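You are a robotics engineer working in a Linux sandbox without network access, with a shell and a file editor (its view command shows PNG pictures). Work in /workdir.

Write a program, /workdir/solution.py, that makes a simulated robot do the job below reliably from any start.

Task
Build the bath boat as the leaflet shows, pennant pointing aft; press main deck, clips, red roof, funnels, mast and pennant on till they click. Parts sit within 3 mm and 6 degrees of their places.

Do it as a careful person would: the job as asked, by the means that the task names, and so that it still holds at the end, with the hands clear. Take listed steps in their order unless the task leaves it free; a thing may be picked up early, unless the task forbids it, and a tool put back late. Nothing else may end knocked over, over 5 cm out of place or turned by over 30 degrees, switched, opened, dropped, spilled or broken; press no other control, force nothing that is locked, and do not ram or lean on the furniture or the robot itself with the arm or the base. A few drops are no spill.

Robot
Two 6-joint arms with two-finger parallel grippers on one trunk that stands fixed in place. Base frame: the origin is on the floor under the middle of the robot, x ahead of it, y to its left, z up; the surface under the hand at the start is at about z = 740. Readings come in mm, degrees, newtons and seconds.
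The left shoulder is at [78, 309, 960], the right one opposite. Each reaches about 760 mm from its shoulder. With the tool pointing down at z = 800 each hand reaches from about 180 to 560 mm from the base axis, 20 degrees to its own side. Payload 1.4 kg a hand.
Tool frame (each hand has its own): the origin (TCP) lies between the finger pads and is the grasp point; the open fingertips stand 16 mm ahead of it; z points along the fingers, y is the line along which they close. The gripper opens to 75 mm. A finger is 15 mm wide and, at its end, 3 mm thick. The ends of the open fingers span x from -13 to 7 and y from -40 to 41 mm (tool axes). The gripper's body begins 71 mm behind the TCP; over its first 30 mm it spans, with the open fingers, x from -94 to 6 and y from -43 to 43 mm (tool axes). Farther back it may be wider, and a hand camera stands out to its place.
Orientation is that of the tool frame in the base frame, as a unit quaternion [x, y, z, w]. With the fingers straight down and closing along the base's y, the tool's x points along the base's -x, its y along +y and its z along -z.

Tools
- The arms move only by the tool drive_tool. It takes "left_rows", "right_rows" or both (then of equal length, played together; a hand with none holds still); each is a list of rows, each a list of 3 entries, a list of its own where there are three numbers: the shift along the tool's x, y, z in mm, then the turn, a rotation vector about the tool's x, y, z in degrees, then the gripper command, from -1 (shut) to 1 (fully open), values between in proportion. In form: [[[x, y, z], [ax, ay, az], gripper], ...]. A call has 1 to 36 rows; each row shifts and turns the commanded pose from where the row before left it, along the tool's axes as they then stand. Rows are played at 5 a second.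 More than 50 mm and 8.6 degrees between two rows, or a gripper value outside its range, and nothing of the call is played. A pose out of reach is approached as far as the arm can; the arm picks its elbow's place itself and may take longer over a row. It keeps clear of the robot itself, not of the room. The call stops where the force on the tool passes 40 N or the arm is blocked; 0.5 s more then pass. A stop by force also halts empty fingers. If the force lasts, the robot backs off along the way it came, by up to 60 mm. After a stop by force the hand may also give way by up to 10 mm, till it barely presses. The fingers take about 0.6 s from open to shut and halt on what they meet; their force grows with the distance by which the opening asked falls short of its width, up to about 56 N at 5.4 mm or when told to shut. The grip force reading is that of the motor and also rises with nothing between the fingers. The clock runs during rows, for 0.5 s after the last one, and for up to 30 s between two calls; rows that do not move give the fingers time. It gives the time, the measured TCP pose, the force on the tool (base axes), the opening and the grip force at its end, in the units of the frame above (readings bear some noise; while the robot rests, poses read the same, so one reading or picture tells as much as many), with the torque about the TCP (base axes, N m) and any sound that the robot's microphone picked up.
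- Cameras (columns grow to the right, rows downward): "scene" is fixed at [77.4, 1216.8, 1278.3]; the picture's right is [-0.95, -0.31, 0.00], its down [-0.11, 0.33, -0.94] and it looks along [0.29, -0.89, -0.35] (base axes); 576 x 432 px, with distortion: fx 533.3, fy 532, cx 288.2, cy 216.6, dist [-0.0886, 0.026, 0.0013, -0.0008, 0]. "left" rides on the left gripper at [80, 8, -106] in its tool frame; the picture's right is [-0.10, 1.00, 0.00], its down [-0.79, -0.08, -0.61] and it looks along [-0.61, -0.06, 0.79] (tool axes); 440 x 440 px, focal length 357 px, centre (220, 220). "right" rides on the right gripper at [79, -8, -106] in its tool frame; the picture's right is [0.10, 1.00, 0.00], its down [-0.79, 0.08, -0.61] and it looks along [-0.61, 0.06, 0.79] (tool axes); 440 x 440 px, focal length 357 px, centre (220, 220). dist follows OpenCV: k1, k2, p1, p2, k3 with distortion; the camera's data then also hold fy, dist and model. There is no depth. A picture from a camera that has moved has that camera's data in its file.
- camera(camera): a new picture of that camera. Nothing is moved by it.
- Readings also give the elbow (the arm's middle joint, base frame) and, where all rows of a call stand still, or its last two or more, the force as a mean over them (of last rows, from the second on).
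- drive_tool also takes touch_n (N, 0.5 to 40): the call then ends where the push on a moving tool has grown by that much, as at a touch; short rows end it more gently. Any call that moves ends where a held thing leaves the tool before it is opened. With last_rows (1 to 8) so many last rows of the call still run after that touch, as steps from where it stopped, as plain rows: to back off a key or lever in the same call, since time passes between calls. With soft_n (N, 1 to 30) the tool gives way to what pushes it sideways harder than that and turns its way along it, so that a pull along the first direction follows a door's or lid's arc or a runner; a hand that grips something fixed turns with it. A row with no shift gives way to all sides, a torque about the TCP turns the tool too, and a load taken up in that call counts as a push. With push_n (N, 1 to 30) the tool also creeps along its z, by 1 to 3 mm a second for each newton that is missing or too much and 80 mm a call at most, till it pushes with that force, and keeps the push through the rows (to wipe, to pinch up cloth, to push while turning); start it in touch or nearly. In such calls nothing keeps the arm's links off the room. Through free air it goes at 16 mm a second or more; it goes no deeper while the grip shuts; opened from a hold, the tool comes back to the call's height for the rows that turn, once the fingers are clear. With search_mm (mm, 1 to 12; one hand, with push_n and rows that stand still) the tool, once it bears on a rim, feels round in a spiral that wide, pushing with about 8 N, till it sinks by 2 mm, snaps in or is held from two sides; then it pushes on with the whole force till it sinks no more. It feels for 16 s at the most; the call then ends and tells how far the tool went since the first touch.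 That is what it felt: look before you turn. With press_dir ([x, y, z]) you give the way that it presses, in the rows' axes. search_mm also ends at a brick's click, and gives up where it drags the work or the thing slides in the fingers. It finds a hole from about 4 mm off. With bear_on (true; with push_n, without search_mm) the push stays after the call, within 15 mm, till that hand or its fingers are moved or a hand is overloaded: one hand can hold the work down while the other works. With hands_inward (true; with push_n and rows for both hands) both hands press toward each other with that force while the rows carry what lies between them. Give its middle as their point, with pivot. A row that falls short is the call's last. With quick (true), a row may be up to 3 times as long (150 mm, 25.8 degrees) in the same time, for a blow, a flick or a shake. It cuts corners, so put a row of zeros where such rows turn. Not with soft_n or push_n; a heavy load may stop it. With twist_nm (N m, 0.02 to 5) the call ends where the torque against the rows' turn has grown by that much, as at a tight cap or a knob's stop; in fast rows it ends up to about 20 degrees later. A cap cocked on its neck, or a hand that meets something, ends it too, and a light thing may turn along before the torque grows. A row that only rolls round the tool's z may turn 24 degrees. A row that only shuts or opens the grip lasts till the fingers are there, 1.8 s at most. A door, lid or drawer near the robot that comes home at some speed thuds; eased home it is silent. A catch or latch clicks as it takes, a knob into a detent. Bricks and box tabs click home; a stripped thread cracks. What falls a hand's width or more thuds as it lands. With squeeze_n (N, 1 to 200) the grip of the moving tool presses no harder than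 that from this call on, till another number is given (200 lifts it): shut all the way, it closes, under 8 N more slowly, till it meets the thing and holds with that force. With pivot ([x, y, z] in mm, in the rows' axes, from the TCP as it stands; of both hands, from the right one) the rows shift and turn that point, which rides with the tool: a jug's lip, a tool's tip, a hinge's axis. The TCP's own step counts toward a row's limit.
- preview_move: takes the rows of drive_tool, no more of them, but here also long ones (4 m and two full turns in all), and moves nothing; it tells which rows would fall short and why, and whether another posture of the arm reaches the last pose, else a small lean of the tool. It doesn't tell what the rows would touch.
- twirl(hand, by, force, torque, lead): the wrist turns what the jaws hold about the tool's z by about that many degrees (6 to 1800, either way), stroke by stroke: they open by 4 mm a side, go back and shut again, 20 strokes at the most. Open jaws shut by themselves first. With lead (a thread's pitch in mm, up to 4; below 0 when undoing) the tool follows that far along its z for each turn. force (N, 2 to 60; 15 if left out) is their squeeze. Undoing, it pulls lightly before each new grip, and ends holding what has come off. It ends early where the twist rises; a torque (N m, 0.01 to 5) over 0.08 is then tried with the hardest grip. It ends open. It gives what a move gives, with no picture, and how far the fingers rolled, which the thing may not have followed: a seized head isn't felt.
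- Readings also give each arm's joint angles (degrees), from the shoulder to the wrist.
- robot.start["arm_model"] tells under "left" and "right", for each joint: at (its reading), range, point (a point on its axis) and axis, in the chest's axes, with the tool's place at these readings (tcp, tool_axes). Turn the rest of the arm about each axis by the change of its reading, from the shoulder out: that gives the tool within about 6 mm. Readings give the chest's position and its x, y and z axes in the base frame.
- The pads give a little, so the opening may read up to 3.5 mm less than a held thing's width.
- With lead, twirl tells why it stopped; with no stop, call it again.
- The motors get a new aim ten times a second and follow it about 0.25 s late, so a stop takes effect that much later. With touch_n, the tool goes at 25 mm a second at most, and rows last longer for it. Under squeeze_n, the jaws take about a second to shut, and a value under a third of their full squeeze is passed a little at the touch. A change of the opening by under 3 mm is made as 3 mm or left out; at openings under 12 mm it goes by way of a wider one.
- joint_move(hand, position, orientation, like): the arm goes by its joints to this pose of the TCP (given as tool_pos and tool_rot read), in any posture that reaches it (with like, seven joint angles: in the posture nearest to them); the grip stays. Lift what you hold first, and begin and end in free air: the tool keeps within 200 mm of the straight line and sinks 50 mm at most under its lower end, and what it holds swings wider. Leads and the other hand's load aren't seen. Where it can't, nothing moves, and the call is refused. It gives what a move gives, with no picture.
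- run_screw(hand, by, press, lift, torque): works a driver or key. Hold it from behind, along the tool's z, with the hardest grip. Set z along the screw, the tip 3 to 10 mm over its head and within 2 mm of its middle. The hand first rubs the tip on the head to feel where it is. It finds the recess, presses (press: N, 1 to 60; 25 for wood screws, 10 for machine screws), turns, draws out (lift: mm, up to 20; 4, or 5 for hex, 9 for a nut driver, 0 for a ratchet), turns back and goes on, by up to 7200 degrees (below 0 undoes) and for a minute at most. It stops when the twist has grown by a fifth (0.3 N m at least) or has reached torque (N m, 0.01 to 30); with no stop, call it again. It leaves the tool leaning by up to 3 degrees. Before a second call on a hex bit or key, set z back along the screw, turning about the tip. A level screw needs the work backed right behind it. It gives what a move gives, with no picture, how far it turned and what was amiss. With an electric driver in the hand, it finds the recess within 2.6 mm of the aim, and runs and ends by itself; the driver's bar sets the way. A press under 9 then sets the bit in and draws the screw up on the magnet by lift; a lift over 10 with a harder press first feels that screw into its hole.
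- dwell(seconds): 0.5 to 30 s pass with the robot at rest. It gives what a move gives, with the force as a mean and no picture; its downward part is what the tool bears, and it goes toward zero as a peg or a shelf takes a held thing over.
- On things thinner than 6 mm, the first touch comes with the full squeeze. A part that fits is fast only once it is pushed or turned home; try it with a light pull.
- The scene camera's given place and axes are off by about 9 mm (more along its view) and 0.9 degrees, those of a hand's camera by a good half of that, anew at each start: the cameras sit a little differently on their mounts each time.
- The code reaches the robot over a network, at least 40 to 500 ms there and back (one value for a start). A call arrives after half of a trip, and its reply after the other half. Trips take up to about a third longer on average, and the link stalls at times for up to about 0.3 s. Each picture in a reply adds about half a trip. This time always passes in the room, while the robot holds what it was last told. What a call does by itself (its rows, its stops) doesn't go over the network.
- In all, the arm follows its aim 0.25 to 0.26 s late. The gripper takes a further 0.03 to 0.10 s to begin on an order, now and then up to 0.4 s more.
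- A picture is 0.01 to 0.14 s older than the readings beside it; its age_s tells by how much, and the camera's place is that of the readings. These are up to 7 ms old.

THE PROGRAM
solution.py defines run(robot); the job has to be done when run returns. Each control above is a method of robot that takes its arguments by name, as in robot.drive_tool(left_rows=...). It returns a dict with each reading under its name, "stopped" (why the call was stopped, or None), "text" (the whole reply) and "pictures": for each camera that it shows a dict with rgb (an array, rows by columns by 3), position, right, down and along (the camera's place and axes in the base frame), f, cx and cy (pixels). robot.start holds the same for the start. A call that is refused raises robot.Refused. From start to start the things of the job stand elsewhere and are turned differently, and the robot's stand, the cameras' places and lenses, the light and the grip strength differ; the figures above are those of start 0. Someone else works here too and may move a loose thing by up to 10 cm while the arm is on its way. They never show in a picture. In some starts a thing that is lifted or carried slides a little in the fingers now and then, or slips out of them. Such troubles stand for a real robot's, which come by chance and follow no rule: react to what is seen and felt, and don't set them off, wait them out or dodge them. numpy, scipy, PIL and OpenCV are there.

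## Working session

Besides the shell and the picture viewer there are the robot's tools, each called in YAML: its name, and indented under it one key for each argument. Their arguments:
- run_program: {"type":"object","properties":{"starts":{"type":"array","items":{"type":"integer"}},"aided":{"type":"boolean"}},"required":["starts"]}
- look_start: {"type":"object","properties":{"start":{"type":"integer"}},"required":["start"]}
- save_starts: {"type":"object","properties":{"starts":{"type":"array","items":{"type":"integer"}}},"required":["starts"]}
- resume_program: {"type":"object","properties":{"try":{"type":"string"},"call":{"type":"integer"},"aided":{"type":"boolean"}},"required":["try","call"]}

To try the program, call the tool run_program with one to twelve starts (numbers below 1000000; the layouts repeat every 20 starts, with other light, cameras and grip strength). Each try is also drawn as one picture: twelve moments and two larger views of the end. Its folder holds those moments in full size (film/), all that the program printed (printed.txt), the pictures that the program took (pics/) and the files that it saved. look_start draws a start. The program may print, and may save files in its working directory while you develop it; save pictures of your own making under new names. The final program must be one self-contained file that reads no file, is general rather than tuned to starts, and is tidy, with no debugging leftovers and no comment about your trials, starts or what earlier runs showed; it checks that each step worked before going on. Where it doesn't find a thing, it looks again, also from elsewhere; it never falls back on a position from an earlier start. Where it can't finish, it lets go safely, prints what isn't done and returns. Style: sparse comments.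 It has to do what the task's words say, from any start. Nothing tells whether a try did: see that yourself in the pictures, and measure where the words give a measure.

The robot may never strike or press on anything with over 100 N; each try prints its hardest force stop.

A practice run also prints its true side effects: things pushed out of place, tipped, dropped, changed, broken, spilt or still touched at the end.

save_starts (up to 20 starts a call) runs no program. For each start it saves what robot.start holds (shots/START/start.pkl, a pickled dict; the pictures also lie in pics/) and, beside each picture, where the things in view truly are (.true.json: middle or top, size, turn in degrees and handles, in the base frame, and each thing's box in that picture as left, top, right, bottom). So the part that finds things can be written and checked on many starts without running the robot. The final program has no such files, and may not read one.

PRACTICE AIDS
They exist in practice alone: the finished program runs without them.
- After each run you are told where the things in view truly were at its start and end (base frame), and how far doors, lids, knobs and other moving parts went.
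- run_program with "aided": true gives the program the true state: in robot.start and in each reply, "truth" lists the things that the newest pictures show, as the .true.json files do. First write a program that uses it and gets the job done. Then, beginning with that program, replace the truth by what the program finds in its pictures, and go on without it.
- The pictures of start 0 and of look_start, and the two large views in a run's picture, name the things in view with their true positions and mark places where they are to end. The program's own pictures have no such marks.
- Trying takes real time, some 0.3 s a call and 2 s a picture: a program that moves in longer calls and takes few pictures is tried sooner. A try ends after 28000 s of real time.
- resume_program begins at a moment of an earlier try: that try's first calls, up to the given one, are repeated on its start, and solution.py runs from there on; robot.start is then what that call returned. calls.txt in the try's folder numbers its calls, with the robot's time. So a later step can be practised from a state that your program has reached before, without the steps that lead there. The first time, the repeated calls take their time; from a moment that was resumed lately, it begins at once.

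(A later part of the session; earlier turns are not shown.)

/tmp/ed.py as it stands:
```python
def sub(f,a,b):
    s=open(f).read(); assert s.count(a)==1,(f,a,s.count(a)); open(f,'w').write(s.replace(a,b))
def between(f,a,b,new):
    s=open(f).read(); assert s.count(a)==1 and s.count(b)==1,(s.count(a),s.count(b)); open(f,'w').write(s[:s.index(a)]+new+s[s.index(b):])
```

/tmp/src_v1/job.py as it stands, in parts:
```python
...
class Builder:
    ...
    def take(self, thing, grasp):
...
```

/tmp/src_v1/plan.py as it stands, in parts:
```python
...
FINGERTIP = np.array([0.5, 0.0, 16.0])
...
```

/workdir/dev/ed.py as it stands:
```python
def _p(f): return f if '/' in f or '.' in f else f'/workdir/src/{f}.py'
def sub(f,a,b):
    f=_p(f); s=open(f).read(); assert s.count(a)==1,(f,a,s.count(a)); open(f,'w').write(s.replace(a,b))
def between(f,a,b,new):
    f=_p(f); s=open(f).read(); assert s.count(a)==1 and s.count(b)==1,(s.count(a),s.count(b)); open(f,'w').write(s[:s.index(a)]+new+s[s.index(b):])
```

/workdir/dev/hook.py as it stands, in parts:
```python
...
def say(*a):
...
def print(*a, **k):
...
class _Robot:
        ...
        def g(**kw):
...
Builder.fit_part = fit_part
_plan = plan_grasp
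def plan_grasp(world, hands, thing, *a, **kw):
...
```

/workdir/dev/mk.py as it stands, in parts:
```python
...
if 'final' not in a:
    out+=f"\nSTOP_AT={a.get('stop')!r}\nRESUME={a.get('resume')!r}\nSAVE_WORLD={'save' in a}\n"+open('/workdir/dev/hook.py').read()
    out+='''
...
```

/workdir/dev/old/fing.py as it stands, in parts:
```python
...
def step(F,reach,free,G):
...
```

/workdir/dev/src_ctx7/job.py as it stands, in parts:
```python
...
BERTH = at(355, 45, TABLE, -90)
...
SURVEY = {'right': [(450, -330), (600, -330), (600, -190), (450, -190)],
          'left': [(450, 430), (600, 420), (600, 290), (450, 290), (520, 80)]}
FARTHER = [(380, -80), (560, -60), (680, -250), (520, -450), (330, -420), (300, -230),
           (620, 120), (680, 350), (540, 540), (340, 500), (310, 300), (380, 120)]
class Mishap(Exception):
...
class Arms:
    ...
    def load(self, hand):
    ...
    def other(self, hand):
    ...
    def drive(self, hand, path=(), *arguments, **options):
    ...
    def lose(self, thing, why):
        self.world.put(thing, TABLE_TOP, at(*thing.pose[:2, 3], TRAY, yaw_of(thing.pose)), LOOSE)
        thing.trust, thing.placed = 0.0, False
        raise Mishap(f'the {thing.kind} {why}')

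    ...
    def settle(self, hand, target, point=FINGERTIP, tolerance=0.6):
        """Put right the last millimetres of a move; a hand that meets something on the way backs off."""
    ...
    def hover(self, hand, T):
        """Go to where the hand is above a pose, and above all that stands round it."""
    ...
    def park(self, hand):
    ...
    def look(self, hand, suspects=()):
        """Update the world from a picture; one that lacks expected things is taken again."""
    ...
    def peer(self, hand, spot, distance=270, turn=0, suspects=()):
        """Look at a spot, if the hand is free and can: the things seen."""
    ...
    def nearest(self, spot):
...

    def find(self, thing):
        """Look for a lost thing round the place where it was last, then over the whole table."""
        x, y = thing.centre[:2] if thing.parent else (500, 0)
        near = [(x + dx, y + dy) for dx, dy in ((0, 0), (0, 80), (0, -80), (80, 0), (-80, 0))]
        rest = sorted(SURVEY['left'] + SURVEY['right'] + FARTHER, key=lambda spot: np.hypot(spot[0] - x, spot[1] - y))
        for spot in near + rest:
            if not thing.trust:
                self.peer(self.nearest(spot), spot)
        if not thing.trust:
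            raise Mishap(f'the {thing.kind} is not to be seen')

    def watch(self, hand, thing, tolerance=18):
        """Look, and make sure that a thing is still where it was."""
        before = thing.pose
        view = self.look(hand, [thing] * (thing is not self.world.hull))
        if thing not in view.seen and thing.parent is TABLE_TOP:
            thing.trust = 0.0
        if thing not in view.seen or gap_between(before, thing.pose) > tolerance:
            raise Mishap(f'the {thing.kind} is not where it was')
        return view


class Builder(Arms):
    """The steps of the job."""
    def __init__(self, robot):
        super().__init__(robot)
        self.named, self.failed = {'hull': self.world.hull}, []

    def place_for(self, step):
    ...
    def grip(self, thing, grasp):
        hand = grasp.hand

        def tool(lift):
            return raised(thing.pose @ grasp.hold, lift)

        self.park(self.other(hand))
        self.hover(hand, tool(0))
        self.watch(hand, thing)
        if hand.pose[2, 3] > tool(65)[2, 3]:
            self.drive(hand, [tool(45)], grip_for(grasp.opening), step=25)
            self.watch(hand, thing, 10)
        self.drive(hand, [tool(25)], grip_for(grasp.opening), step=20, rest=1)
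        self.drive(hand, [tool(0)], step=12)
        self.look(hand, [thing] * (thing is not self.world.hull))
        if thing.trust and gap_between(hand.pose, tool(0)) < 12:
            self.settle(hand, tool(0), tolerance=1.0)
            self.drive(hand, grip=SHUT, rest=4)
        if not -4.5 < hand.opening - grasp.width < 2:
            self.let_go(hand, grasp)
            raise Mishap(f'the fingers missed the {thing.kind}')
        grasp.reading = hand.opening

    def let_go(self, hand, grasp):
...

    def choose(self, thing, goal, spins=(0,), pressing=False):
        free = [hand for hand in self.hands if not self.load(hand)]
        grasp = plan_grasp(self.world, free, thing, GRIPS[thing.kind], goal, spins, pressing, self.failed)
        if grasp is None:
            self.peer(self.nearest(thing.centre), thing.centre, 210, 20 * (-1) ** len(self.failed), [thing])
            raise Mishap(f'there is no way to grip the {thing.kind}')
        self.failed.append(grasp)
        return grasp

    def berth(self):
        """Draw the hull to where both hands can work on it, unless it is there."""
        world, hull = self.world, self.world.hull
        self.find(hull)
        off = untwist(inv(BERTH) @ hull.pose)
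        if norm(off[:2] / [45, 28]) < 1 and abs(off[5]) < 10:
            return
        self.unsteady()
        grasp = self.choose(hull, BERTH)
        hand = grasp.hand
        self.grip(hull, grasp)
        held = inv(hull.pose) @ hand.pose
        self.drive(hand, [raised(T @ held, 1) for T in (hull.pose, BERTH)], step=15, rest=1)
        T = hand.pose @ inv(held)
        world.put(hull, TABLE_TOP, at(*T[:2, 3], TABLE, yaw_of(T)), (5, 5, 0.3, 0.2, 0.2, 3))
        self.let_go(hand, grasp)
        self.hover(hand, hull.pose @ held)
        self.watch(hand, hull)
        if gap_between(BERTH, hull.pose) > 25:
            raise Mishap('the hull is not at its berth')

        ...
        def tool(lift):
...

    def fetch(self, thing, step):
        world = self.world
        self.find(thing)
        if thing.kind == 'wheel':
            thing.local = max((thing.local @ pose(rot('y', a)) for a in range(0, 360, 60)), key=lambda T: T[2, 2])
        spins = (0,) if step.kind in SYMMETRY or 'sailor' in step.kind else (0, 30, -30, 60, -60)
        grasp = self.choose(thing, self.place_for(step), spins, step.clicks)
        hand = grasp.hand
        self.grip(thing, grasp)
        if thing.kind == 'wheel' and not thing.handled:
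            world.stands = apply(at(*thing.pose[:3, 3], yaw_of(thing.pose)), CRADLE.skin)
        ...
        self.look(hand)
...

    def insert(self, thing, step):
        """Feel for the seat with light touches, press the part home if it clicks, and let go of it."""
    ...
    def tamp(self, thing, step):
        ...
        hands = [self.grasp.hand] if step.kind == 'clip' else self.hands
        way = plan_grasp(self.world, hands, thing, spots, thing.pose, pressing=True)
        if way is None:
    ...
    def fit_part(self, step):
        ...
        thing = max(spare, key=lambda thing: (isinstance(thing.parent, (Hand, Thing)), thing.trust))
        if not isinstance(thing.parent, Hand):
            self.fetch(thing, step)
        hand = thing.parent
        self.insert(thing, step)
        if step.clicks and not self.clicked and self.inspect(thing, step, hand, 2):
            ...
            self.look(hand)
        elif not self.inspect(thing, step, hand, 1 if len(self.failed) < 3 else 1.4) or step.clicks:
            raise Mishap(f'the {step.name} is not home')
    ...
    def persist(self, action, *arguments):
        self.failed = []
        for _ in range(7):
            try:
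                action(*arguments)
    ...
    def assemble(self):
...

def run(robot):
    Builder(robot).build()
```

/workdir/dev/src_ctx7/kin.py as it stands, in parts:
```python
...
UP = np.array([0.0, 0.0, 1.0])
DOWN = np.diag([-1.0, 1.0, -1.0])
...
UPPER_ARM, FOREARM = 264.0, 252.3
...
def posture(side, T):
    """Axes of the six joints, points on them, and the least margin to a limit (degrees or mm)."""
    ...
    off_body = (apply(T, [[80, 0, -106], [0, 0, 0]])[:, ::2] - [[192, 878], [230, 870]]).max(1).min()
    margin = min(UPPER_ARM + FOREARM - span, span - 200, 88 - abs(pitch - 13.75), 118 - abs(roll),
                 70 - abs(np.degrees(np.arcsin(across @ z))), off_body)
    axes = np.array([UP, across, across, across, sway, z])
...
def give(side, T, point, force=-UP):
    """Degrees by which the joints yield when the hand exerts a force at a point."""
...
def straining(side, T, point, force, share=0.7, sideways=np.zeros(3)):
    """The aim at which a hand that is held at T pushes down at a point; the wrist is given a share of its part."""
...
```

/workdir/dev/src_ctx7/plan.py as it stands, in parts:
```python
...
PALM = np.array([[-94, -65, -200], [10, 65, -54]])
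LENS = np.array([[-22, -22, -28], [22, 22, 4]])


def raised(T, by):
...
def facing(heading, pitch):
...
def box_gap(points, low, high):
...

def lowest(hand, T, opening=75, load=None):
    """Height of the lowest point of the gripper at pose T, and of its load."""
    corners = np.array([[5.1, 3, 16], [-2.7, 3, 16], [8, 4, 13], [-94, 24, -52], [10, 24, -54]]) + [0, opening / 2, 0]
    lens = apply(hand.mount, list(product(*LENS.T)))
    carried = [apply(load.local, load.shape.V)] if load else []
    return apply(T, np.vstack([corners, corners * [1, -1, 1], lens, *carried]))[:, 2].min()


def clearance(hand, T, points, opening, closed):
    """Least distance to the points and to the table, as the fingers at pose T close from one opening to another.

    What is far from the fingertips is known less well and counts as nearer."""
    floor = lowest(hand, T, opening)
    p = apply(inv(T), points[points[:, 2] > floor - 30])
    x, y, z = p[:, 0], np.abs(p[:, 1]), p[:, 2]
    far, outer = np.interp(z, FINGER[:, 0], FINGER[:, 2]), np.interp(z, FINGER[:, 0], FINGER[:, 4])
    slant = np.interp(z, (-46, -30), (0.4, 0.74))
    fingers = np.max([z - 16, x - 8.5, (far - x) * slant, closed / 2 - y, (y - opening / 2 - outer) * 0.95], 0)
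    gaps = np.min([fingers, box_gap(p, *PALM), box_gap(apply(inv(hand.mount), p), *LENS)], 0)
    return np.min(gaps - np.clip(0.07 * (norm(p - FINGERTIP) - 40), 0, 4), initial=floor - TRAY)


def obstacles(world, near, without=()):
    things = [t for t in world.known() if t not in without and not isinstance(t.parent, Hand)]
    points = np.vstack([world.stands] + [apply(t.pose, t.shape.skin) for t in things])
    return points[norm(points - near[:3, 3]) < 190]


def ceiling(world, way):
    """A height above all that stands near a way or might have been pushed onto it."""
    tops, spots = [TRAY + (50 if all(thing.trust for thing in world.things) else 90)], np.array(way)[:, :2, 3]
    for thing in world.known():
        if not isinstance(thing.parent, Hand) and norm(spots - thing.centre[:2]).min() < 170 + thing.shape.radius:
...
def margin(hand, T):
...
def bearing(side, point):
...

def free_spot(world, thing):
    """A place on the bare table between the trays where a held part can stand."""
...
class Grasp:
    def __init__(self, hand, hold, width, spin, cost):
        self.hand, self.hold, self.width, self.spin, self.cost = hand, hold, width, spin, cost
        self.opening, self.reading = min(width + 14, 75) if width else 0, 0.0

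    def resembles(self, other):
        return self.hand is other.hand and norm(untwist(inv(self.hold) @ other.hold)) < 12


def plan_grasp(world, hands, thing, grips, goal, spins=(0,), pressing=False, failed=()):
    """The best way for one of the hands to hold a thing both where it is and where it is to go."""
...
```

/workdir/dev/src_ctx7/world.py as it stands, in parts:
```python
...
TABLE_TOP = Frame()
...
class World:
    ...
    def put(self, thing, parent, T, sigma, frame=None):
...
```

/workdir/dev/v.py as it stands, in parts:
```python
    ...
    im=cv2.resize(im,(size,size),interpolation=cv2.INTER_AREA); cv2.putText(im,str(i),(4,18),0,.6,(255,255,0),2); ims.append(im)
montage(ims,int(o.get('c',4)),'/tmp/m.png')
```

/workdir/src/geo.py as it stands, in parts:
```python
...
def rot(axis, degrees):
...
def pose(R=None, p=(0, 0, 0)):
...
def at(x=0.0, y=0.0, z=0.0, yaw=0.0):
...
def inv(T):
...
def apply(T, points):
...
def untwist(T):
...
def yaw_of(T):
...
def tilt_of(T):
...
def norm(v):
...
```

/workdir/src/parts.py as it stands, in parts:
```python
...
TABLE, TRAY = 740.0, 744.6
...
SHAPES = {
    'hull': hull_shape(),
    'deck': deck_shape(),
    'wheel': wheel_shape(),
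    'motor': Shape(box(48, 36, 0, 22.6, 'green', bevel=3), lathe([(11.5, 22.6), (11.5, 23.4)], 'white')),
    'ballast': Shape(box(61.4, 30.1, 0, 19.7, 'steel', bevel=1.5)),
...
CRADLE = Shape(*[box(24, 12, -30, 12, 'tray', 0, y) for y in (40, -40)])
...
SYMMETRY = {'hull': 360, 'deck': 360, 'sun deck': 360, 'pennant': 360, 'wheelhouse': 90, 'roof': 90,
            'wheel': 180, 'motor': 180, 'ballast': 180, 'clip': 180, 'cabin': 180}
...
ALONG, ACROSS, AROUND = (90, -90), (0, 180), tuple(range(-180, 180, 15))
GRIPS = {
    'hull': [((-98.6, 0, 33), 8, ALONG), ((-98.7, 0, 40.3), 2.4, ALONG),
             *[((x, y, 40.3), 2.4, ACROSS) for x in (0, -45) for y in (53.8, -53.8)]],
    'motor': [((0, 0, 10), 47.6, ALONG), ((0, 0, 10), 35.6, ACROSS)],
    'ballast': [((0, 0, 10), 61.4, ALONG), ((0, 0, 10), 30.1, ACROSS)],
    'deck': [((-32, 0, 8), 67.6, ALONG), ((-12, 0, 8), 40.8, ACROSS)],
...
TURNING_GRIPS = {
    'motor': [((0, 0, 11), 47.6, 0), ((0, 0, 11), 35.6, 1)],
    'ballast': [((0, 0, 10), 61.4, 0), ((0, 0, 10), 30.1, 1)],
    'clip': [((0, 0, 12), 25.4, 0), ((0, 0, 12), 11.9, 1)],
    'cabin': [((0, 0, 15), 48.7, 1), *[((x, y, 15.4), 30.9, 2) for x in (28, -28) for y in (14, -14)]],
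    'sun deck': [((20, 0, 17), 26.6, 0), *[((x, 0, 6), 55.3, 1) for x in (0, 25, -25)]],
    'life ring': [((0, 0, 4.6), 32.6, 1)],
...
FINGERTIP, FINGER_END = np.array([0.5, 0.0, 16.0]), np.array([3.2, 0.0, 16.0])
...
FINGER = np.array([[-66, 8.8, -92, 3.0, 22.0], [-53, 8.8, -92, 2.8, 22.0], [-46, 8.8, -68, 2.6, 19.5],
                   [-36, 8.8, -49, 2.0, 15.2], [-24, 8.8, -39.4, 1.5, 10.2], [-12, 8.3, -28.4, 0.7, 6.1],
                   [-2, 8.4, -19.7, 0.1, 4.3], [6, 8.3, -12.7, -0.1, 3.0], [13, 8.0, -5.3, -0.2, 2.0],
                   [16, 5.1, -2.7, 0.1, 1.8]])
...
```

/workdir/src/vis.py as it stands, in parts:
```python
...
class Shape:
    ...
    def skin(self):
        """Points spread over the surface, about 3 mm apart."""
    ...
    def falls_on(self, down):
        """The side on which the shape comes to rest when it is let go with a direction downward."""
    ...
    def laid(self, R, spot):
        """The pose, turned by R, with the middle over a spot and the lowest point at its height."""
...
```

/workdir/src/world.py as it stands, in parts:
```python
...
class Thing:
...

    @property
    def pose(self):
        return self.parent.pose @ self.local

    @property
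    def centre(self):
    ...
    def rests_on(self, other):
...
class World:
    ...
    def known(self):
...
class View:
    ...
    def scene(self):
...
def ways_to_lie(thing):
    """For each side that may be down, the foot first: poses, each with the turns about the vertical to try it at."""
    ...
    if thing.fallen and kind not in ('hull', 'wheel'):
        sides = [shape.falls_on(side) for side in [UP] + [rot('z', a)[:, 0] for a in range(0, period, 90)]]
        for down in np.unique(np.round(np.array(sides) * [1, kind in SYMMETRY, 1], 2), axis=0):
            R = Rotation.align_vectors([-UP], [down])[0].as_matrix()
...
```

```bash
cd /workdir; python3 - <<'E'
import sys; sys.path.insert(0,'/workdir/dev')
from ed import *
between('plan',"def lowest(hand","def ceiling(",'''def lowest(hand, T, opening=75, load=None):
    """Height of the lowest point of the gripper at pose T, and of its load."""
    corners = np.array([[5.1, 3, 16], [-2.7, 3, 16], [8, 4, 13], [-98, 24, -48], [10, 24, -54]]) + [0, opening / 2, 0]
    lens = apply(hand.mount, list(product(*LENS.T)))
    carried = [apply(load.local, load.shape.V)] if load else []
    return apply(T, np.vstack([corners, corners * [1, -1, 1], lens, *carried]))[:, 2].min()


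def clearance(hand, T, points, opening, closed, floor):
    """Least distance to the points and to the floor, as the fingers at pose T close from one opening to another.

    What is far from the fingertips is known less well and counts as nearer."""
    bottom = lowest(hand, T, opening)
    p = apply(inv(T), points[(points[:, 2] > bottom - 30) & (np.abs(points - T[:3, 3]).max(1) < 180)])
    x, y, z = p[:, 0], np.abs(p[:, 1]), p[:, 2]
    far, outer = np.interp(z, FINGER[:, 0], FINGER[:, 2]), np.interp(z, FINGER[:, 0], FINGER[:, 4])
    slant = np.interp(z, (-46, -30), (0.4, 0.74))
    fingers = np.max([z - 16, x - 8.5, (far - x) * slant, closed / 2 - y, (y - opening / 2 - outer) * 0.95], 0)
    gaps = np.min([fingers, box_gap(p, *PALM), box_gap(apply(inv(hand.mount), p), *LENS)], 0)
    return np.min(gaps - np.clip(0.07 * (norm(p - FINGERTIP) - 40), 0, 4), initial=bottom - floor)


def obstacles(world, without):
    things = [t for t in world.known() if t not in without and not isinstance(t.parent, Hand)]
    return np.vstack([world.stands] + [apply(t.pose, t.shape.skin) for t in things])


def floor_under(shape, T):
    return np.clip(apply(T, shape.V)[:, 2].min(), TABLE, TRAY)


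''')
s=open('/workdir/src/plan.py').read()
s=s[:s.index("def free_spot(")]+'''def free_spots(world, thing):
    """The places on the bare table where a part would have the most room, the best first."""
    points = obstacles(world, [thing])[::5, :2]
    spots = [np.array([x, y, TABLE]) for x, y in SPARE_ROOM]
    rooms = [min(norm(points - spot[:2]).min() - thing.shape.radius, 45) for spot in spots]
    return [spot for spot, room in zip(spots, rooms) if room > max(rooms) - 15]


class Grasp:
    """A hand's hold on a part, and the pose to which it can carry it."""

    def __init__(self, hand, hold, width, goal, cost, spin=0):
        self.hand, self.hold, self.width, self.goal, self.cost, self.spin = hand, hold, width, goal, cost, spin
        self.opening, self.reading, self.stopover = min(width + 14, 75) if width else 0, 0.0, False

    def resembles(self, other):
        return self.hand is other.hand and norm(untwist(inv(self.hold) @ other.hold)) < 12


def cheapest(world, thing, grasps, failed):
    """The best of the grasps that has room both where the thing is and where it is to go."""
    others = obstacles(world, [thing]), obstacles(world, [t for t in world.known() if t.rests_on(thing)])
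    best = None
    for grasp in sorted(grasps, key=lambda grasp: grasp.cost):
        if best and grasp.cost > best.cost:
            break
        hand, places = grasp.hand, (thing.pose, grasp.goal)
        if any(margin(hand, raised(T @ grasp.hold, by)) < 5 for T in places for by in (0, 45)):
            continue
        gap = min(clearance(hand, raised(T @ grasp.hold, by), points, grasp.opening, grasp.width - 3,
                            floor_under(thing.shape, T)) + 5 * (by > 0)
                  for T, points in zip(places, others) for by in (0, 20))
        grasp.cost += 0.6 * max(6 - gap, 0) + 2 * sum(map(grasp.resembles, failed))
        if gap > 0.5 and (best is None or grasp.cost < best.cost):
            best = grasp
    return best


def grasps_to(goal, hands, thing, grips, spins=(0,), pressing=False):
    """Ways within reach to hold an upright thing and bring it to a goal, which may be turned by one of the spins."""
    for rank, (point, width, headings) in enumerate(grips):
        for heading, pitch, hand in product(headings, range(-5, 50, 5), hands):
            R = facing(heading, pitch)
            hold = pose(R, point - R @ (FINGERTIP if width else FINGER_END))
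            room = posture(hand.side, thing.pose @ hold)[2]
            for spin in spins if room > 0 else ():
                T = goal @ at(yaw=spin) @ hold
                least = min(room, posture(hand.side, T)[2])
                if least > 0:
                    cost = min(rank, 1) + 3 * (rank > 2) + abs(pitch - 8) / 15 + 75 / (least + 4)
                    cost += 2 * bool(spin) + abs(spin) / 60
                    if pressing:
                        cost += 4 * np.abs(give(hand.side, T, goal[:3, 3])[3:]).sum()
                        cost += 3 * (posture(hand.side, hand.reading_near(straining(hand.side, T, goal[:3, 3], 30)))[2] < 2)
                    yield Grasp(hand, hold, width, goal @ at(yaw=spin), cost, spin)


def turns_left(kind, down):
    """How many quarter turns between the fingers bring a part from this side onto its foot."""
    side = np.abs(down).argmax()
    if side == 2:
        return 2 * (down[2] > 0)
    return 1 if any(axis == 1 - side for *_, axis in TURNING_GRIPS.get(kind, ())) else 2


def turning_holds(thing):
    """Holds on a tumbled part that close along a line about which a quarter turn brings it nearer to its foot."""
    kind, down, body = thing.kind, -thing.pose[2, :3], apply(thing.pose, thing.shape.skin[::3])
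    for point, width, axis in TURNING_GRIPS.get(kind, ()):
        frame = (rot('z', 90), np.eye(3), rot('x', 90))[axis]
        turned = [turns_left(kind, sign * np.cross(frame[:, 1], down)) for sign in (1, -1)]
        if abs(down[axis]) < 0.5 and min(turned) < turns_left(kind, down):
            for heading, pitch, depth in product(ACROSS, range(0, 360, 5), (4, 1)):
                R = frame @ facing(heading, pitch)
                if R[:, 2] @ down > 0.55:
                    yield pose(R, point - R @ (FINGERTIP - depth * UP)), width, body, (4 - depth) / 3


def grasps_to_turn(spots, hands, thing):
    """Ways to turn a tumbled part about the line along which the fingers close, and let it down on the table.

    One that lies too awkwardly for this is first laid down unturned, with that line toward the arm."""
    shape, down, floor = thing.shape, -thing.pose[2, :3], floor_under(thing.shape, thing.pose)
    for (hold, width, body, shallow), hand in product(turning_holds(thing), hands):
        T = thing.pose @ hold
        room = posture(hand.side, T)[2]
        if room < 5 or clearance(hand, T, body, width + 14, width + 3, floor) < 0.5:
            continue
        for pitch in range(-55, 80, 5):
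            downs = [hold[:3, :3] @ -facing(0, pitch + error)[2] for error in (0, -5, 5)]
            sides = [shape.falls_on(d) for d in downs]
            left, fall = max(turns_left(thing.kind, side) for side in sides), np.degrees(norm(sides[0] - downs[0]))
            if fall < 35 and left < turns_left(thing.kind, down) or norm(downs[0] - down) < 0.05:
                for spot, turn in product(spots, (90, -90)):
                    goal = shape.laid(facing(bearing(hand.side, spot) + turn, pitch) @ hold[:3, :3].T, spot)
                    least = min(room, posture(hand.side, goal @ hold)[2])
                    cost = 15 * left + fall / 3 + shallow + abs(T[2, 0] - 0.2) * 3 + abs(pitch) / 30
                    if least > 5 and lowest(hand, goal @ hold, width + 14) > TABLE + 1:
                        yield Grasp(hand, hold, width, goal, cost + 75 / (least + 4))
'''
s=s.replace("hand.reading_near(straining(hand.side, T, goal[:3, 3], 30)))[2] < 2)","XX")
s=s.replace("cost += 3 * (posture(hand.side, XX","cost += 3 * (margin(hand, straining(hand.side, T, goal[:3, 3], 30)) < 2)")
s=s.replace("LENS = np.array([[-22, -22, -28], [22, 22, 4]])\n","LENS = np.array([[-22, -22, -28], [22, 22, 4]])\nSPARE_ROOM = ((490, 120), (490, 50), (490, -20), (540, 50), (305, 390), (305, -300))\n")
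open('/workdir/src/plan.py','w').write(s)
E
python3 - <<'E'
import cv2,json,numpy as np,glob
f=sorted(glob.glob('/workdir/shots/*/pics/*scene.png'))[0]; print(f)
im=cv2.imread(f); j=json.load(open(f[:-4]+'.json')); print({k:v for k,v in j.items()})
E
```

```text
/workdir/shots/0/pics/000_scene.png
{'position': [77.4, 1216.8, 1278.3], 'right': [-0.9513, -0.3082, 0.0], 'down': [-0.1073, 0.3312, -0.9374], 'along': [0.2889, -0.8918, -0.3481], 'f': 533.3, 'cx': 288.2, 'cy': 216.6, 'fy': 532.0, 'dist': [-0.0886, 0.026, 0.0013, -0.0008, 0], 'model': 'radial', 'age_s': 0.069}
```

```bash
cd /workdir; python3 - <<'E'
import sys; sys.path.insert(0,'/workdir/dev')
from ed import *
sub('plan','''                    cost += 2 * bool(spin) + abs(spin) / 60
                    if pressing:
                        cost += 4 * np.abs(give(hand.side, T, goal[:3, 3])[3:]).sum()
                        cost += 3 * (margin(hand, straining(hand.side, T, goal[:3, 3], 30)) < 2)
''','''                    cost += 2 * bool(spin) + abs(spin) / 60
                    cost += pressing * 4 * np.abs(give(hand.side, T, goal[:3, 3])[3:]).sum()
''')
sub('plan',"def cheapest(world, thing, grasps, failed):","def cheapest(world, thing, grasps, failed=(), pressing=False):")
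sub('plan','''            continue
        gap = min(''','''            continue
        if pressing and margin(hand, straining(hand.side, grasp.goal @ grasp.hold, grasp.goal[:3, 3], 30)) < 2:
            grasp.cost += 3
        gap = min(''')
import cv2,json,numpy as np,glob
out=[]
for s in (0,7,12):
    f=f'/workdir/shots/{s}/pics/000_scene.png'
    im=cv2.imread(f); j=json.load(open(f[:-4]+'.json'))
    R=np.array([j['right'],j['down'],j['along']]); K=np.array([[j['f'],0,j['cx']],[0,j['fy'],j['cy']],[0,0,1]])
    im=cv2.resize(im,None,fx=3,fy=3,interpolation=cv2.INTER_CUBIC)
    def P(p): return tuple(int(v*3+1) for v in cv2.projectPoints(((np.array(p,float)-j['position'])@R.T)[None],np.zeros(3),np.zeros(3),K,np.array(j['dist'],float))[0].ravel())
    for x in (200,250,305,350):
        for y in (-450,-300,0,390,500): cv2.circle(im,P((x,y,740)),3,(255,0,0) if x!=305 else (0,0,255),-1)
    for x,y in ((490,120),(490,50),(490,-20),(540,50)): cv2.circle(im,P((x,y,740)),3,(255,0,255),-1)
    out.append(im[450:1150,350:1250])
cv2.imwrite('/tmp/m.png',np.hstack(out[:2]))
E
```

```text
(no output)
```

View /tmp/m.png

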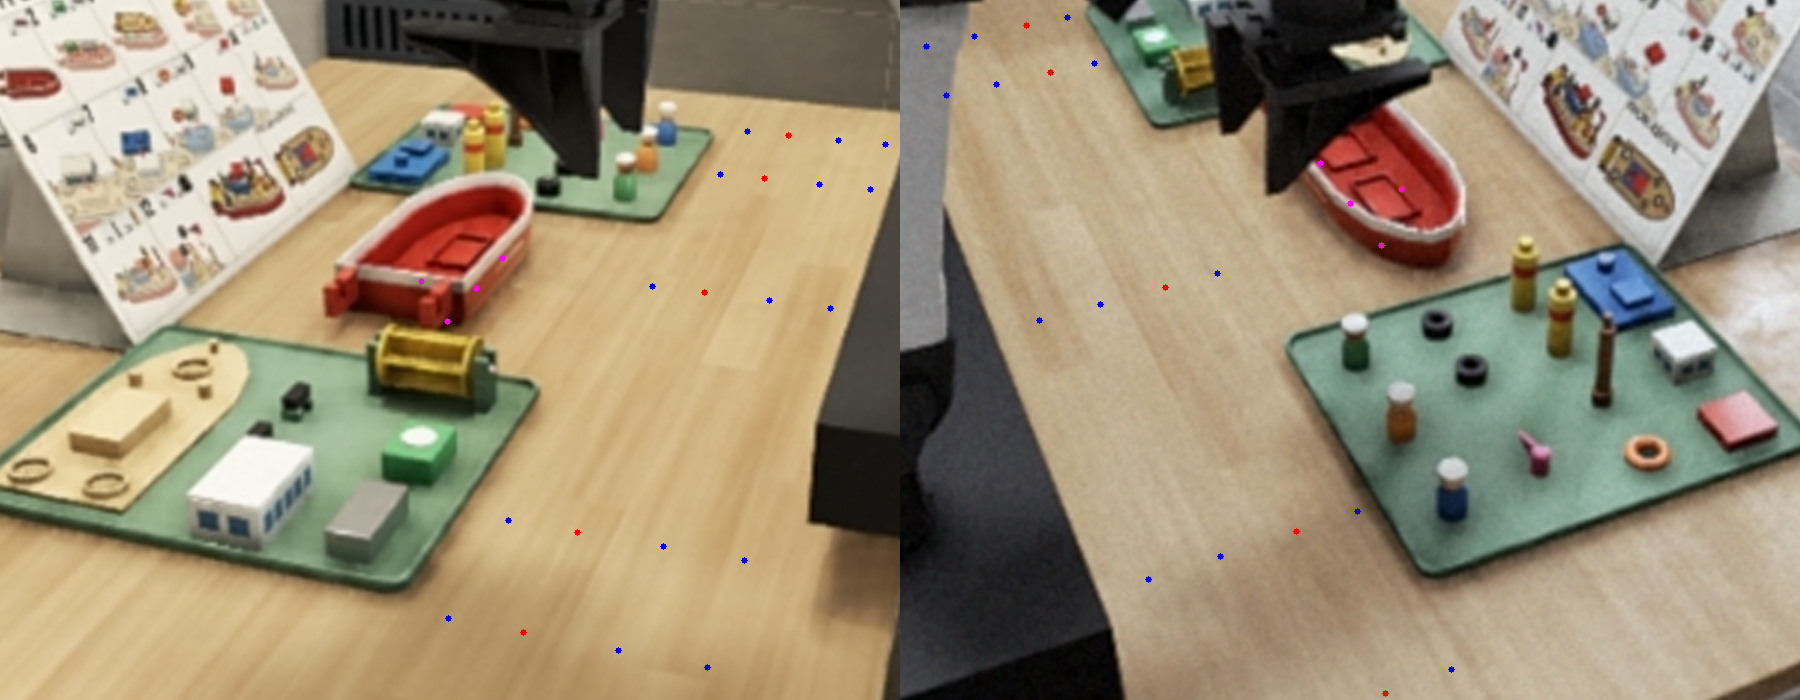

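```bash
cd /workdir; python3 - <<'E'
import sys; sys.path.insert(0,'/workdir/dev')
from ed import *
sub('plan',"(305, 390), (305, -300))","(300, 390), (300, -300))")
sub('job',"        thing.trust, thing.placed = 0.0, False\n","        thing.trust, thing.placed, thing.fallen = 0.0, False, True\n")
between('job',"    def find(self, thing):","    def watch(",'''    def find(self, thing):
        """Look for a lost thing round the place where it was last, then over the whole table."""
        x, y = thing.centre[:2] if thing.parent else (500, 0)
        near = [(x + dx, y + dy) for dx, dy in ((0, 0), (0, 80), (0, -80), (80, 0), (-80, 0))]
        rest = sorted(SURVEY['left'] + SURVEY['right'] + FARTHER, key=lambda spot: np.hypot(spot[0] - x, spot[1] - y))
        for k, spot in enumerate(near + near[:1] + rest):
            if not thing.trust:
                thing.fallen |= k == len(near)
                self.peer(self.nearest(spot), spot)
        if not thing.trust:
            raise Mishap(f'the {thing.kind} is not to be seen')

    def examine(self, thing):
        """Find out afresh, from near by, on which side a fallen part lies."""
        hand, spot, before = self.nearest(thing.centre), thing.centre, thing.local
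        for turn in (0, 25, -25):
            thing.parent, thing.trust = None, 0.0
            if thing in self.peer(hand, spot, 200, turn):
                return
        self.world.put(thing, TABLE_TOP, before, FALLEN)
        self.find(thing)

''')
between('job',"    def choose(self","    def berth(",'''    def choose(self, thing, *plans, pressing=False):
        """The best grasp of the first plan that has one."""
        for grasps in plans:
            grasp = cheapest(self.world, thing, grasps, self.tried, pressing)
            if grasp:
                self.tried.append(grasp)
                return grasp
        self.peer(self.nearest(thing.centre), thing.centre, 210, 20 * (-1) ** self.troubles, [thing])
        raise Mishap(f'there is no way to grip the {thing.kind}')

''')
sub('job',"grasp = self.choose(hull, BERTH)","grasp = self.choose(hull, grasps_to(BERTH, [h for h in self.hands if not self.load(h)], hull, GRIPS['hull']))")
between('job',"    def fetch(self","    def insert(",'''    def take(self, thing, grasp):
        world, hand = self.world, grasp.hand
        self.grip(thing, grasp)
        if thing.kind == 'wheel' and not thing.handled:
            world.stands = apply(at(*thing.pose[:3, 3], yaw_of(thing.pose)), CRADLE.skin)
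        local, point = inv(hand.pose) @ thing.pose, apply(grasp.hold, FINGERTIP)
        R = Rotation.align_vectors([[0, 1, 0]], [local[:3, :3] @ grasp.hold[:3, 1]])[0].as_matrix() @ local[:3, :3]
        world.put(thing, hand, hand.pose @ pose(R, apply(local, point) * [1, 0, 1] - R @ point),
                  (0.5, 0.3, 0.5, 0.8, 1.0, 0.8), hand.pose @ at(*FINGERTIP))
        self.grasp, thing.placed, thing.handled = grasp, False, True
        self.drive(hand, [raised(hand.pose, 30)], step=12)
        self.look(hand)

    def way_to_fetch(self, thing, step):
        """A grasp that serves to fit a part; where it lies badly for that, one that serves to lay it down better."""
        if thing.kind == 'wheel':
            thing.local = max((thing.local @ pose(rot('y', a)) for a in range(0, 360, 60)), key=lambda T: T[2, 2])
        goal, spots, grips = self.place_for(step), free_spots(self.world, thing), GRIPS[thing.kind]
        if tilt_of(thing.pose) > 45:
            return self.choose(thing, grasps_to_turn(spots, self.hands, thing))
        spins = (0,) if step.kind in SYMMETRY or 'sailor' in step.kind else (0, 30, -30, 60, -60)
        stopovers = [grasps_to(thing.shape.laid(rot('z', yaw_of(goal)), spot), self.hands, thing, grips, (0, 60, -60))
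                     for spot in spots if self.troubles and norm(spot - thing.pose[:3, 3]) > 30]
        return self.choose(thing, grasps_to(goal, self.hands, thing, grips, spins, step.clicks), *stopovers,
                           pressing=step.clicks)

    def fetch(self, thing, step):
        for _ in range(6):
            if not isinstance(thing.parent, Hand):
                self.find(thing)
                if thing.fallen and thing.parent is TABLE_TOP:
                    self.examine(thing)
                self.take(thing, self.way_to_fetch(thing, step))
            if not self.grasp.stopover:
                return
            self.set_down(thing)
        raise Mishap(f'the {thing.kind} keeps lying badly')

    def set_down(self, thing):
        hand, shape = thing.parent, thing.shape
        places = [shape.laid(rot('z', yaw), spot) for spot in free_spots(self.world, thing) for yaw in (-90, 90, -45, -135)]
        place = self.grasp.goal if self.grasp.stopover else max(
            places, key=lambda T: min(margin(hand, T @ inv(thing.local)), 20))
        self.park(self.other(hand))
        self.hover(hand, place @ inv(thing.local))
        self.look(hand)
        T = place @ inv(thing.local)
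        self.drive(hand, [raised(T, 10)], step=15)
        self.look(hand)
        T = place @ inv(thing.local)
        self.settle(hand, raised(T, 6), tolerance=1.5)
        self.drive(hand, [raised(T, -2)], step=3, rest=1, touching=True)
        self.world.put(thing, TABLE_TOP, place, FALLEN)
        thing.fallen = True
        self.let_go(hand, self.grasp)

''')
sub('job',"way = plan_grasp(self.world, hands, thing, spots, thing.pose, pressing=True)","way = cheapest(self.world, thing, grasps_to(thing.pose, hands, thing, spots, pressing=True), pressing=True)")
sub('job','''        if not isinstance(thing.parent, Hand):
            self.fetch(thing, step)
        hand = thing.parent
''','''        self.fetch(thing, step)
        hand = thing.parent
''')
sub('job',"1 if len(self.failed) < 3 else 1.4","1 if self.troubles < 2 else 1.4")
sub('job','''        self.failed = []
        for _ in range(7):
''','''        self.tried = []
        for self.troubles in range(7):
''')
sub('job',"self.named, self.failed = {'hull': self.world.hull}, []","self.named, self.tried, self.troubles = {'hull': self.world.hull}, [], 0")
sub('plan','''        self.opening, self.reading, self.stopover = min(width + 14, 75) if width else 0, 0.0, False
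''','''        self.opening, self.reading = min(width + 14, 75) if width else 0, 0.0

    @property
    def stopover(self):
        return self.on_table
''')
sub('plan','''
    @property
    def stopover(self):
        return self.on_table
''','')
sub('plan',"def __init__(self, hand, hold, width, goal, cost, spin=0):","def __init__(self, hand, hold, width, goal, cost, spin=0):")
E
grep -n "stopover" src/*.py
```

```text
src/job.py:327:        stopovers = [grasps_to(thing.shape.laid(rot('z', yaw_of(goal)), spot), self.hands, thing, grips, (0, 60, -60))
src/job.py:329:        return self.choose(thing, grasps_to(goal, self.hands, thing, grips, spins, step.clicks), *stopovers,
src/job.py:339:            if not self.grasp.stopover:
src/job.py:347:        place = self.grasp.goal if self.grasp.stopover else max(
```

```bash
cd /workdir; python3 - <<'E'
import sys; sys.path.insert(0,'/workdir/dev')
from ed import *
between('job',"        goal, spots, grips = self.place_for(step)","    def fetch(self",'''        goal, spots, grips = self.place_for(step), free_spots(self.world, thing), GRIPS[thing.kind]
        spins = (0,) if step.kind in SYMMETRY or 'sailor' in step.kind else (0, 30, -30, 60, -60)
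        if tilt_of(thing.pose) > 45:
            plans = [grasps_to_turn(spots, self.hands, thing)]
        else:
            plans = [grasps_to(goal, self.hands, thing, grips, spins, step.clicks)]
            plans += [grasps_to(at(*spot, yaw_of(goal)) @ at(z=-thing.shape.V[:, 2].min()), self.hands, thing, grips,
                                (0, 60, -60)) for spot in spots if self.troubles and norm(spot - thing.centre) > 50]
        grasp = self.choose(thing, *plans, pressing=step.clicks)
        grasp.stopover = norm((grasp.goal - goal)[:3, 3]) > 1
        return grasp

''')
sub('plan',"self.opening, self.reading = min(width + 14, 75) if width else 0, 0.0","self.opening, self.reading, self.stopover = min(width + 14, 75) if width else 0, 0.0, False")
s=open('dev/hook.py').read()
a=s.index('_plan = plan_grasp'); b=s.index('def run(robot)')
s=s[:a]+'''_plan = cheapest
Thing.fallen = False; Builder.tried = []; Builder.troubles = 0; Grasp.stopover = False
def cheapest(world, thing, *a, **kw):
    t0 = _time.process_time(); g = _plan(world, thing, *a, **kw)
    if g: say('   grasp', thing.key, g.hand.side, 'yaw', round(yaw_of((thing.pose @ g.hold)[:3, :3] @ DOWN)), 'pitch', round(np.degrees(np.arcsin(-(thing.pose @ g.hold)[2, 0]))), '->', round(np.degrees(np.arcsin(-(g.goal @ g.hold)[2, 0]))), 'spin', g.spin, 'at', apply(g.hold, FINGERTIP), 'cost %.1f' % g.cost, 'thing', thing.pose[:3, 3], round(yaw_of(thing.pose), 1), 'down', -thing.pose[2, :3], *(('goal', g.goal[:3, 3], -g.goal[2, :3]) if tilt_of(thing.pose) > 45 else ()), '%.1fs' % (_time.process_time() - t0))
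    else: say('   grasp NONE', thing.key, thing.pose[:3, 3], -thing.pose[2, :3])
    return g
'''+s[b:]
open('dev/hook.py','w').write(s)
E
cat dev/dbg.py | head -40
cat > dev/turn.py <<'E'
import sys,time,pickle,types
sys.path.insert(0,'/workdir/src')
import job; from job import *
import numpy as np
np.set_printoptions(precision=1,suppress=True,linewidth=200)
m=types.ModuleType('solmod'); m.__dict__.update(job.__dict__); sys.modules['solmod']=m
Thing.__setstate__ = lambda s, d: s.__dict__.update(d, shape=SHAPES[d['kind']]); Thing.fallen=False
ck=pickle.load(open('/workdir/runs/034_start49/ck_252.pkl','rb')); w=ck['world']; hands=ck['hands']
def show(g,t):
    return '%s pitch %d->%d at %s goal %s down %s cost %.1f'%(g.hand.side,np.degrees(np.arcsin(-(t.pose@g.hold)[2,0])),np.degrees(np.arcsin(-(g.goal@g.hold)[2,0])),apply(g.hold,FINGERTIP).round(),g.goal[:3,3].round(),-g.goal[2,:3],g.cost)
for kind in sys.argv[2:]:
    t=[t for t in w.things if t.kind==kind][0]; home=t.parent,t.local; c=t.centre if t.parent is TABLE_TOP else np.array([430,400,0.])
    t.fallen=True; t.parent=TABLE_TOP
    for way in ways_to_lie(t)[1:]:
        t.local=at(c[0],c[1],2.3,float(sys.argv[1]))@way[0][0]
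        print(kind,'down',-t.pose[2,:3])
        for k in range(5):
            if tilt_of(t.pose)<45: break
            t0=time.time(); g=cheapest(w,t,grasps_to_turn(free_spots(w,t),hands,t))
            if not g: print('    NONE %.1fs'%(time.time()-t0)); break
            print('    ',show(g,t),'%.1fs'%(time.time()-t0))
            d=t.shape.falls_on(-g.goal[2,:3])*[1,kind in SYMMETRY,1]
            R=Rotation.align_vectors([-UP],[g.goal[:3,:3]@d])[0].as_matrix()@g.goal[:3,:3]
            t.local=t.shape.laid(R,np.r_[apply(g.goal,t.shape.centre)[:2],TABLE])
    t.parent,t.local=home
E
export OMP_NUM_THREADS=1 OPENBLAS_NUM_THREADS=1; python3 dev/turn.py 20 cabin 'sun deck' wheelhouse roof funnel mast 'green sailor' crown 2>&1 | cut -c1-150
```

```text
from job import *
def campose(pic):
    R = np.c_[pic['right'], pic['down'], pic['along']]
    return pose(Rotation.from_matrix(R).as_matrix(), pic['position'])
def draw_scene(scene, rgb, sc=2, seen=(), missed=(), crop=None):
    im = cv2.resize(rgb, None, fx=sc, fy=sc, interpolation=cv2.INTER_CUBIC)
    for k, (sh, T) in scene.items():
        if k == 'gripper' and sc < 2: continue
        s = visible_edges(k, scene, np.zeros(3), 1.5/sc, 1.0)
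        q = np.clip(np.round((project(apply(T, s['P']))+.5)*sc-.5).astype(int), 0, 440*sc-1)
        dark = COLOURS[sh.colours[0]] in ('finger','red','pink','black','brown','blue','orange')
        im[q[:,1], q[:,0]] = (255,0,0) if k in missed and not dark else (255,255,0) if k in missed else ((0,255,255) if dark else (255,0,255)) if k in seen else (128,128,255)
    im = im[::-1, ::-1]
    if crop: x,y,h = crop; x=int(np.clip(x,h,440-h)); y=int(np.clip(y,h,440-h)); im = im[(y-h)*sc:(y+h)*sc, (x-h)*sc:(x+h)*sc]
    return np.ascontiguousarray(im)
def draw(v, rgb, sc=2, crop=None):
    return draw_scene(v.scene(), rgb, sc, [t.key for t in v.seen], [t.key for t in v.missed], crop)
def montage(ims, cols, out, size=None):
    if size: ims = [cv2.resize(np.ascontiguousarray(i), (size,size), interpolation=cv2.INTER_AREA if i.shape[0]>size else cv2.INTER_LINEAR) for i in ims]
    h = max(i.shape[0] for i in ims); w = max(i.shape[1] for i in ims)
    W = np.zeros((h*((len(ims)+cols-1)//cols), w*min(cols,len(ims)), 3), np.uint8)
    for k, i in enumerate(ims): W[k//cols*h:k//cols*h+i.shape[0], k%cols*w:k%cols*w+i.shape[1]] = i
    cv2.imwrite(out, W[..., ::-1])

import pickle,glob,zlib,sys,types
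def load_log(run):
    f=open(glob.glob(f'/workdir/runs/{run}*/log.pkl' if '_' not in run else f'/workdir/runs/{run}/log.pkl')[0],'rb'); L=[]
    try:
        while True:
            x=pickle.load(f); L+=x if isinstance(x,list) else [x]
    except (EOFError,pickle.UnpicklingError): return L
import world as _w
import job as _w
sys.modules["solmod"]=_w
Thing.__setstate__=lambda s,d: s.__dict__.update(d,shape=SHAPES[d['kind']])
def world_before(l): return pickle.loads(zlib.decompress(l['before']))
cabin down [ 0. -0.  1.]
     left pitch 49->-40 at [-3.  0. 18.] goal [295. 404. 778.] down [-1. -0.  0.] cost 21.1 0.8s
     left pitch 35->-40 at [-3.  0. 13.] goal [299. 394. 750.] down [-0.3 -0.  -1. ] cost 13.7 1.1s
cabin down [-0.  1. -0.]
     left pitch 49->-39 at [-25. -11.  15.] goal [314. 395. 778.] down [ 1. -0.  0.] cost 21.1 0.7s
     left pitch -9->-10 at [ 4. -0. 16.] goal [295. 404. 778.] down [ 1. -0. -0.] cost 17.0 0.2s
     left pitch 35->-40 at [ 3. -0. 13.] goal [299. 394. 750.] down [ 0.3 -0.  -1. ] cost 13.7 1.1s
cabin down [ 1. -0. -0.]
     left pitch 5->5 at [ 4.  0. 15.] goal [305. 376. 778.] down [ 1. -0.  0.] cost 18.1 0.2s
     left pitch -45->35 at [ 3.  0. 12.] goal [299. 393. 747.] down [ 0.2 -0.  -1. ] cost 11.2 0.7s
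sun deck down [-1. -0. -0.]
     right pitch 54->-29 at [23.  0.  3.] goal [ 300. -299.  744.] down [-0.1 -0.  -1. ] cost 7.3 0.4s
sun deck down [-0. -1. -0.]
    NONE 0.0s
sun deck down [-0.  1. -0.]
    NONE 0.0s
sun deck down [ 0.1 -0.   1. ]
     right pitch 33->35 at [-27.   0.   9.] goal [ 300. -301.  764.] down [ 0.1 -0.   1. ] cost 37.7 0.7s
     left pitch 46->-45 at [-22.  -0.   9.] goal [296. 401. 782.] down [ 1.  -0.  -0.1] cost 22.9 1.0s
     left pitch 34->-40 at [-22.  -0.   4.] goal [299. 393. 751.] down [ 0.3 -0.  -1. ] cost 13.5 2.2s
sun deck down [ 1. -0. -0.]
     right pitch 29->29 at [-22.   0.   8.] goal [ 300. -312.  782.] down [ 1. -0. -0.] cost 37.6 0.2s
     left pitch 54->-29 at [-23.  -0.   3.] goal [300. 391. 744.] down [ 0.1 -0.  -1. ] cost 7.3 1.3s
wheelhouse down [ 0. -0.  1.]
     right pitch 35->-40 at [-2.  0. 16.] goal [ 300. -287.  764.] down [-1.  -0.   0.3] cost 28.4 1.2s
     right pitch -35->29 at [-3.  0. 11.] goal [ 300. -306.  748.] down [-0.4  0.  -0.9] cost 14.5 0.7s
wheelhouse down [ 1. -0. -0.]
     right pitch 25->25 at [ 4.  0. 15.] goal [497. -31. 758.] down [ 1. -0. -0.] cost 21.3 0.1s
     left pitch 30->-35 at [ 3. -0. 11.] goal [298. 395. 748.] down [ 0.4 -0.  -0.9] cost 13.2 3.3s
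roof down [ 0. -0.  1.]
     right pitch 49->-40 at [-1.  0.  7.] goal [ 300. -294.  761.] down [-1. -0.  0.] cost 24.7 0.2s
     right pitch -40->29 at [-1.  0.  5.] goal [ 300. -302.  747.] down [-0.3  0.  -0.9] cost 14.2 0.9s
roof down [ 1. -0. -0.]
     right pitch 29->29 at [3. 0. 8.] goal [ 300. -306.  761.] down [ 1. -0. -0.] cost 22.2 0.1s
     left pitch 49->-29 at [ 3. -0.  3.] goal [300. 391. 744.] down [ 0.2 -0.  -1. ] cost 9.7 0.9s
funnel down [ 0. -0.  1.]
     right pitch 40->-35 at [-3.  0. 35.] goal [ 300. -268.  764.] down [-1.  -0.   0.3] cost 25.9 0.8s
     right pitch 35->-45 at [-3.  0. 30.] goal [ 300. -294.  742.] down [-0.2 -0.  -1. ] cost 13.8 0.4s
funnel down [ 1. -0. -0.]
     right pitch 15->14 at [ 1.  0. 32.] goal [ 300. -333.  750.] down [ 1. -0. -0.] cost 22.9 0.2s
     left pitch 44->-45 at [ 1. -0. 31.] goal [300. 390. 740.] down [ 0. -0. -1.] cost 7.6 0.5s
mast down [ 0. -0.  1.]
    NONE 0.4s
mast down [ 1. -0.  0.]
     right pitch 8->10 at [ 1.  0. 40.] goal [ 300. -341.  748.] down [ 1. -0. -0.] cost 23.3 0.5s
     left pitch 47->-45 at [ 1. -0. 39.] goal [300. 390. 740.] down [ 0. -0. -1.] cost 9.3 0.6s
green sailor down [ 0. -0.  1.]
     right pitch 40->-35 at [-3.  0. 17.] goal [ 300. -278.  760.] down [-1.  -0.   0.3] cost 25.0 0.4s
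     right pitch 38->-35 at [-3.  0. 12.] goal [ 300. -292.  744.] down [-0.3 -0.  -0.9] cost 16.8 0.5s
green sailor down [ 1.  -0.   0.1]
     right pitch -8->-9 at [ 4.  0. 14.] goal [ 300. -322.  753.] down [ 1.  -0.   0.1] cost 20.2 0.2s
     left pitch 48->-35 at [ 3. -0. 11.] goal [299. 394. 742.] down [ 0.2 -0.  -1. ] cost 10.1 0.6s
crown down [ 0. -0.  1.]
     right pitch 40->-35 at [-1.  0.  7.] goal [ 300. -294.  755.] down [-1.  -0.   0.3] cost 28.8 1.0s
     right pitch -35->29 at [-3.  0.  4.] goal [ 300. -303.  745.] down [-0.4  0.  -0.9] cost 15.1 0.7s
crown down [ 1. -0. -0.]
     right pitch 5->5 at [4. 0. 7.] goal [ 300. -307.  752.] down [ 1. -0.  0.] cost 21.0 0.3s
     left pitch 50->-35 at [ 1. -0.  6.] goal [300. 391. 741.] down [ 0.1 -0.  -1. ] cost 10.3 1.0s
```

```bash
cd /workdir; python3 - <<'E'
import sys; sys.path.insert(0,'/workdir/dev')
from ed import *
sub('parts',"((20, 0, 17), 26.6, 0)","((20, 0, 19.5), 26.6, 0)")
sub('world',"""        sides = [shape.falls_on(side) for side in [UP] + [rot('z', a)[:, 0] for a in range(0, period, 90)]]
""","""        sides = [rot('z', a)[:, 0] for a in range(0, period, 90)] + [UP] * (kind in SYMMETRY)
        sides = [shape.falls_on(side) for side in sides]
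""")
sub('kin',"""                 70 - abs(np.degrees(np.arcsin(across @ z))), off_body)""","""                 70 - abs(np.degrees(np.arcsin(across @ z))), off_body, off_other_arm)""")
sub('kin',"""    margin = min(UPPER_ARM""","""    off_other_arm = norm(T[:2, 3] - base[:2] * [1, -1]) - 290
    margin = min(UPPER_ARM""")
sub('job',"""        self.hover(hand, tool(0))
        self.watch(hand, thing)
        if hand.pose[2, 3] > tool(65)[2, 3]:
""","""        self.hover(hand, tool(0))
        if not grasp.stopover:
            self.watch(hand, thing)
        if grasp.stopover or hand.pose[2, 3] > tool(65)[2, 3]:
""")
E
export OMP_NUM_THREADS=1 OPENBLAS_NUM_THREADS=1; python3 dev/turn.py 20 'sun deck' roof funnel 2>&1 | cut -c1-120
cat > dev/exp_fallen.py <<'E'

def experiment(b):
    for t in b.world.things:
        if t.kind == 'cabin': t.fallen = True
    b.assemble()
E
python3 dev/mk.py resume=/workdir/runs/034_start49/ck_267.pkl exp=dev/exp_fallen.py stop='sun deck'
```

```text
sun deck down [-1. -0. -0.]
     right pitch 54->-29 at [23.  0.  3.] goal [ 300. -299.  744.] down [-0.1 -0.  -1. ] cost 7.3 1.0s
sun deck down [-0. -1. -0.]
    NONE 0.0s
sun deck down [-0.  1. -0.]
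    NONE 0.0s
sun deck down [ 0.1 -0.   1. ]
     right pitch 33->35 at [-27.   0.   9.] goal [ 300. -301.  764.] down [ 0.1 -0.   1. ] cost 37.7 0.8s
     right pitch -11->-9 at [-24.   0.  10.] goal [ 300. -301.  764.] down [ 0.1 -0.   1. ] cost 32.3 0.9s
     right pitch -11->-9 at [-24.   0.  10.] goal [ 300. -301.  764.] down [ 0.1 -0.   1. ] cost 32.3 0.9s
     right pitch -11->-9 at [-24.   0.  10.] goal [ 300. -301.  764.] down [ 0.1 -0.   1. ] cost 32.3 0.9s
     right pitch -11->-9 at [-24.   0.  10.] goal [ 300. -301.  764.] down [ 0.1 -0.   1. ] cost 32.3 0.9s
sun deck down [ 1. -0. -0.]
     right pitch 29->29 at [-22.   0.   8.] goal [ 300. -312.  782.] down [ 1. -0. -0.] cost 37.6 0.2s
     right pitch -55->25 at [-23.   0.   3.] goal [ 300. -302.  747.] down [ 0.2 -0.  -1. ] cost 10.6 1.3s
roof down [ 0. -0.  1.]
     right pitch 49->-40 at [-1.  0.  7.] goal [ 300. -294.  761.] down [-1. -0.  0.] cost 24.7 0.2s
     right pitch -40->29 at [-1.  0.  5.] goal [ 300. -302.  747.] down [-0.3  0.  -0.9] cost 14.2 1.0s
roof down [ 1. -0. -0.]
     right pitch 29->29 at [3. 0. 8.] goal [ 300. -306.  761.] down [ 1. -0. -0.] cost 22.2 0.1s
     right pitch -39->29 at [1. 0. 5.] goal [ 300. -302.  747.] down [ 0.3 -0.  -0.9] cost 14.2 1.0s
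funnel down [ 1. -0. -0.]
     right pitch 15->14 at [ 1.  0. 32.] goal [ 300. -333.  750.] down [ 1. -0. -0.] cost 22.9 0.3s
     right pitch 34->-45 at [ 3. -0. 30.] goal [ 300. -294.  742.] down [ 0.2 -0.  -1. ] cost 13.8 0.5s
```

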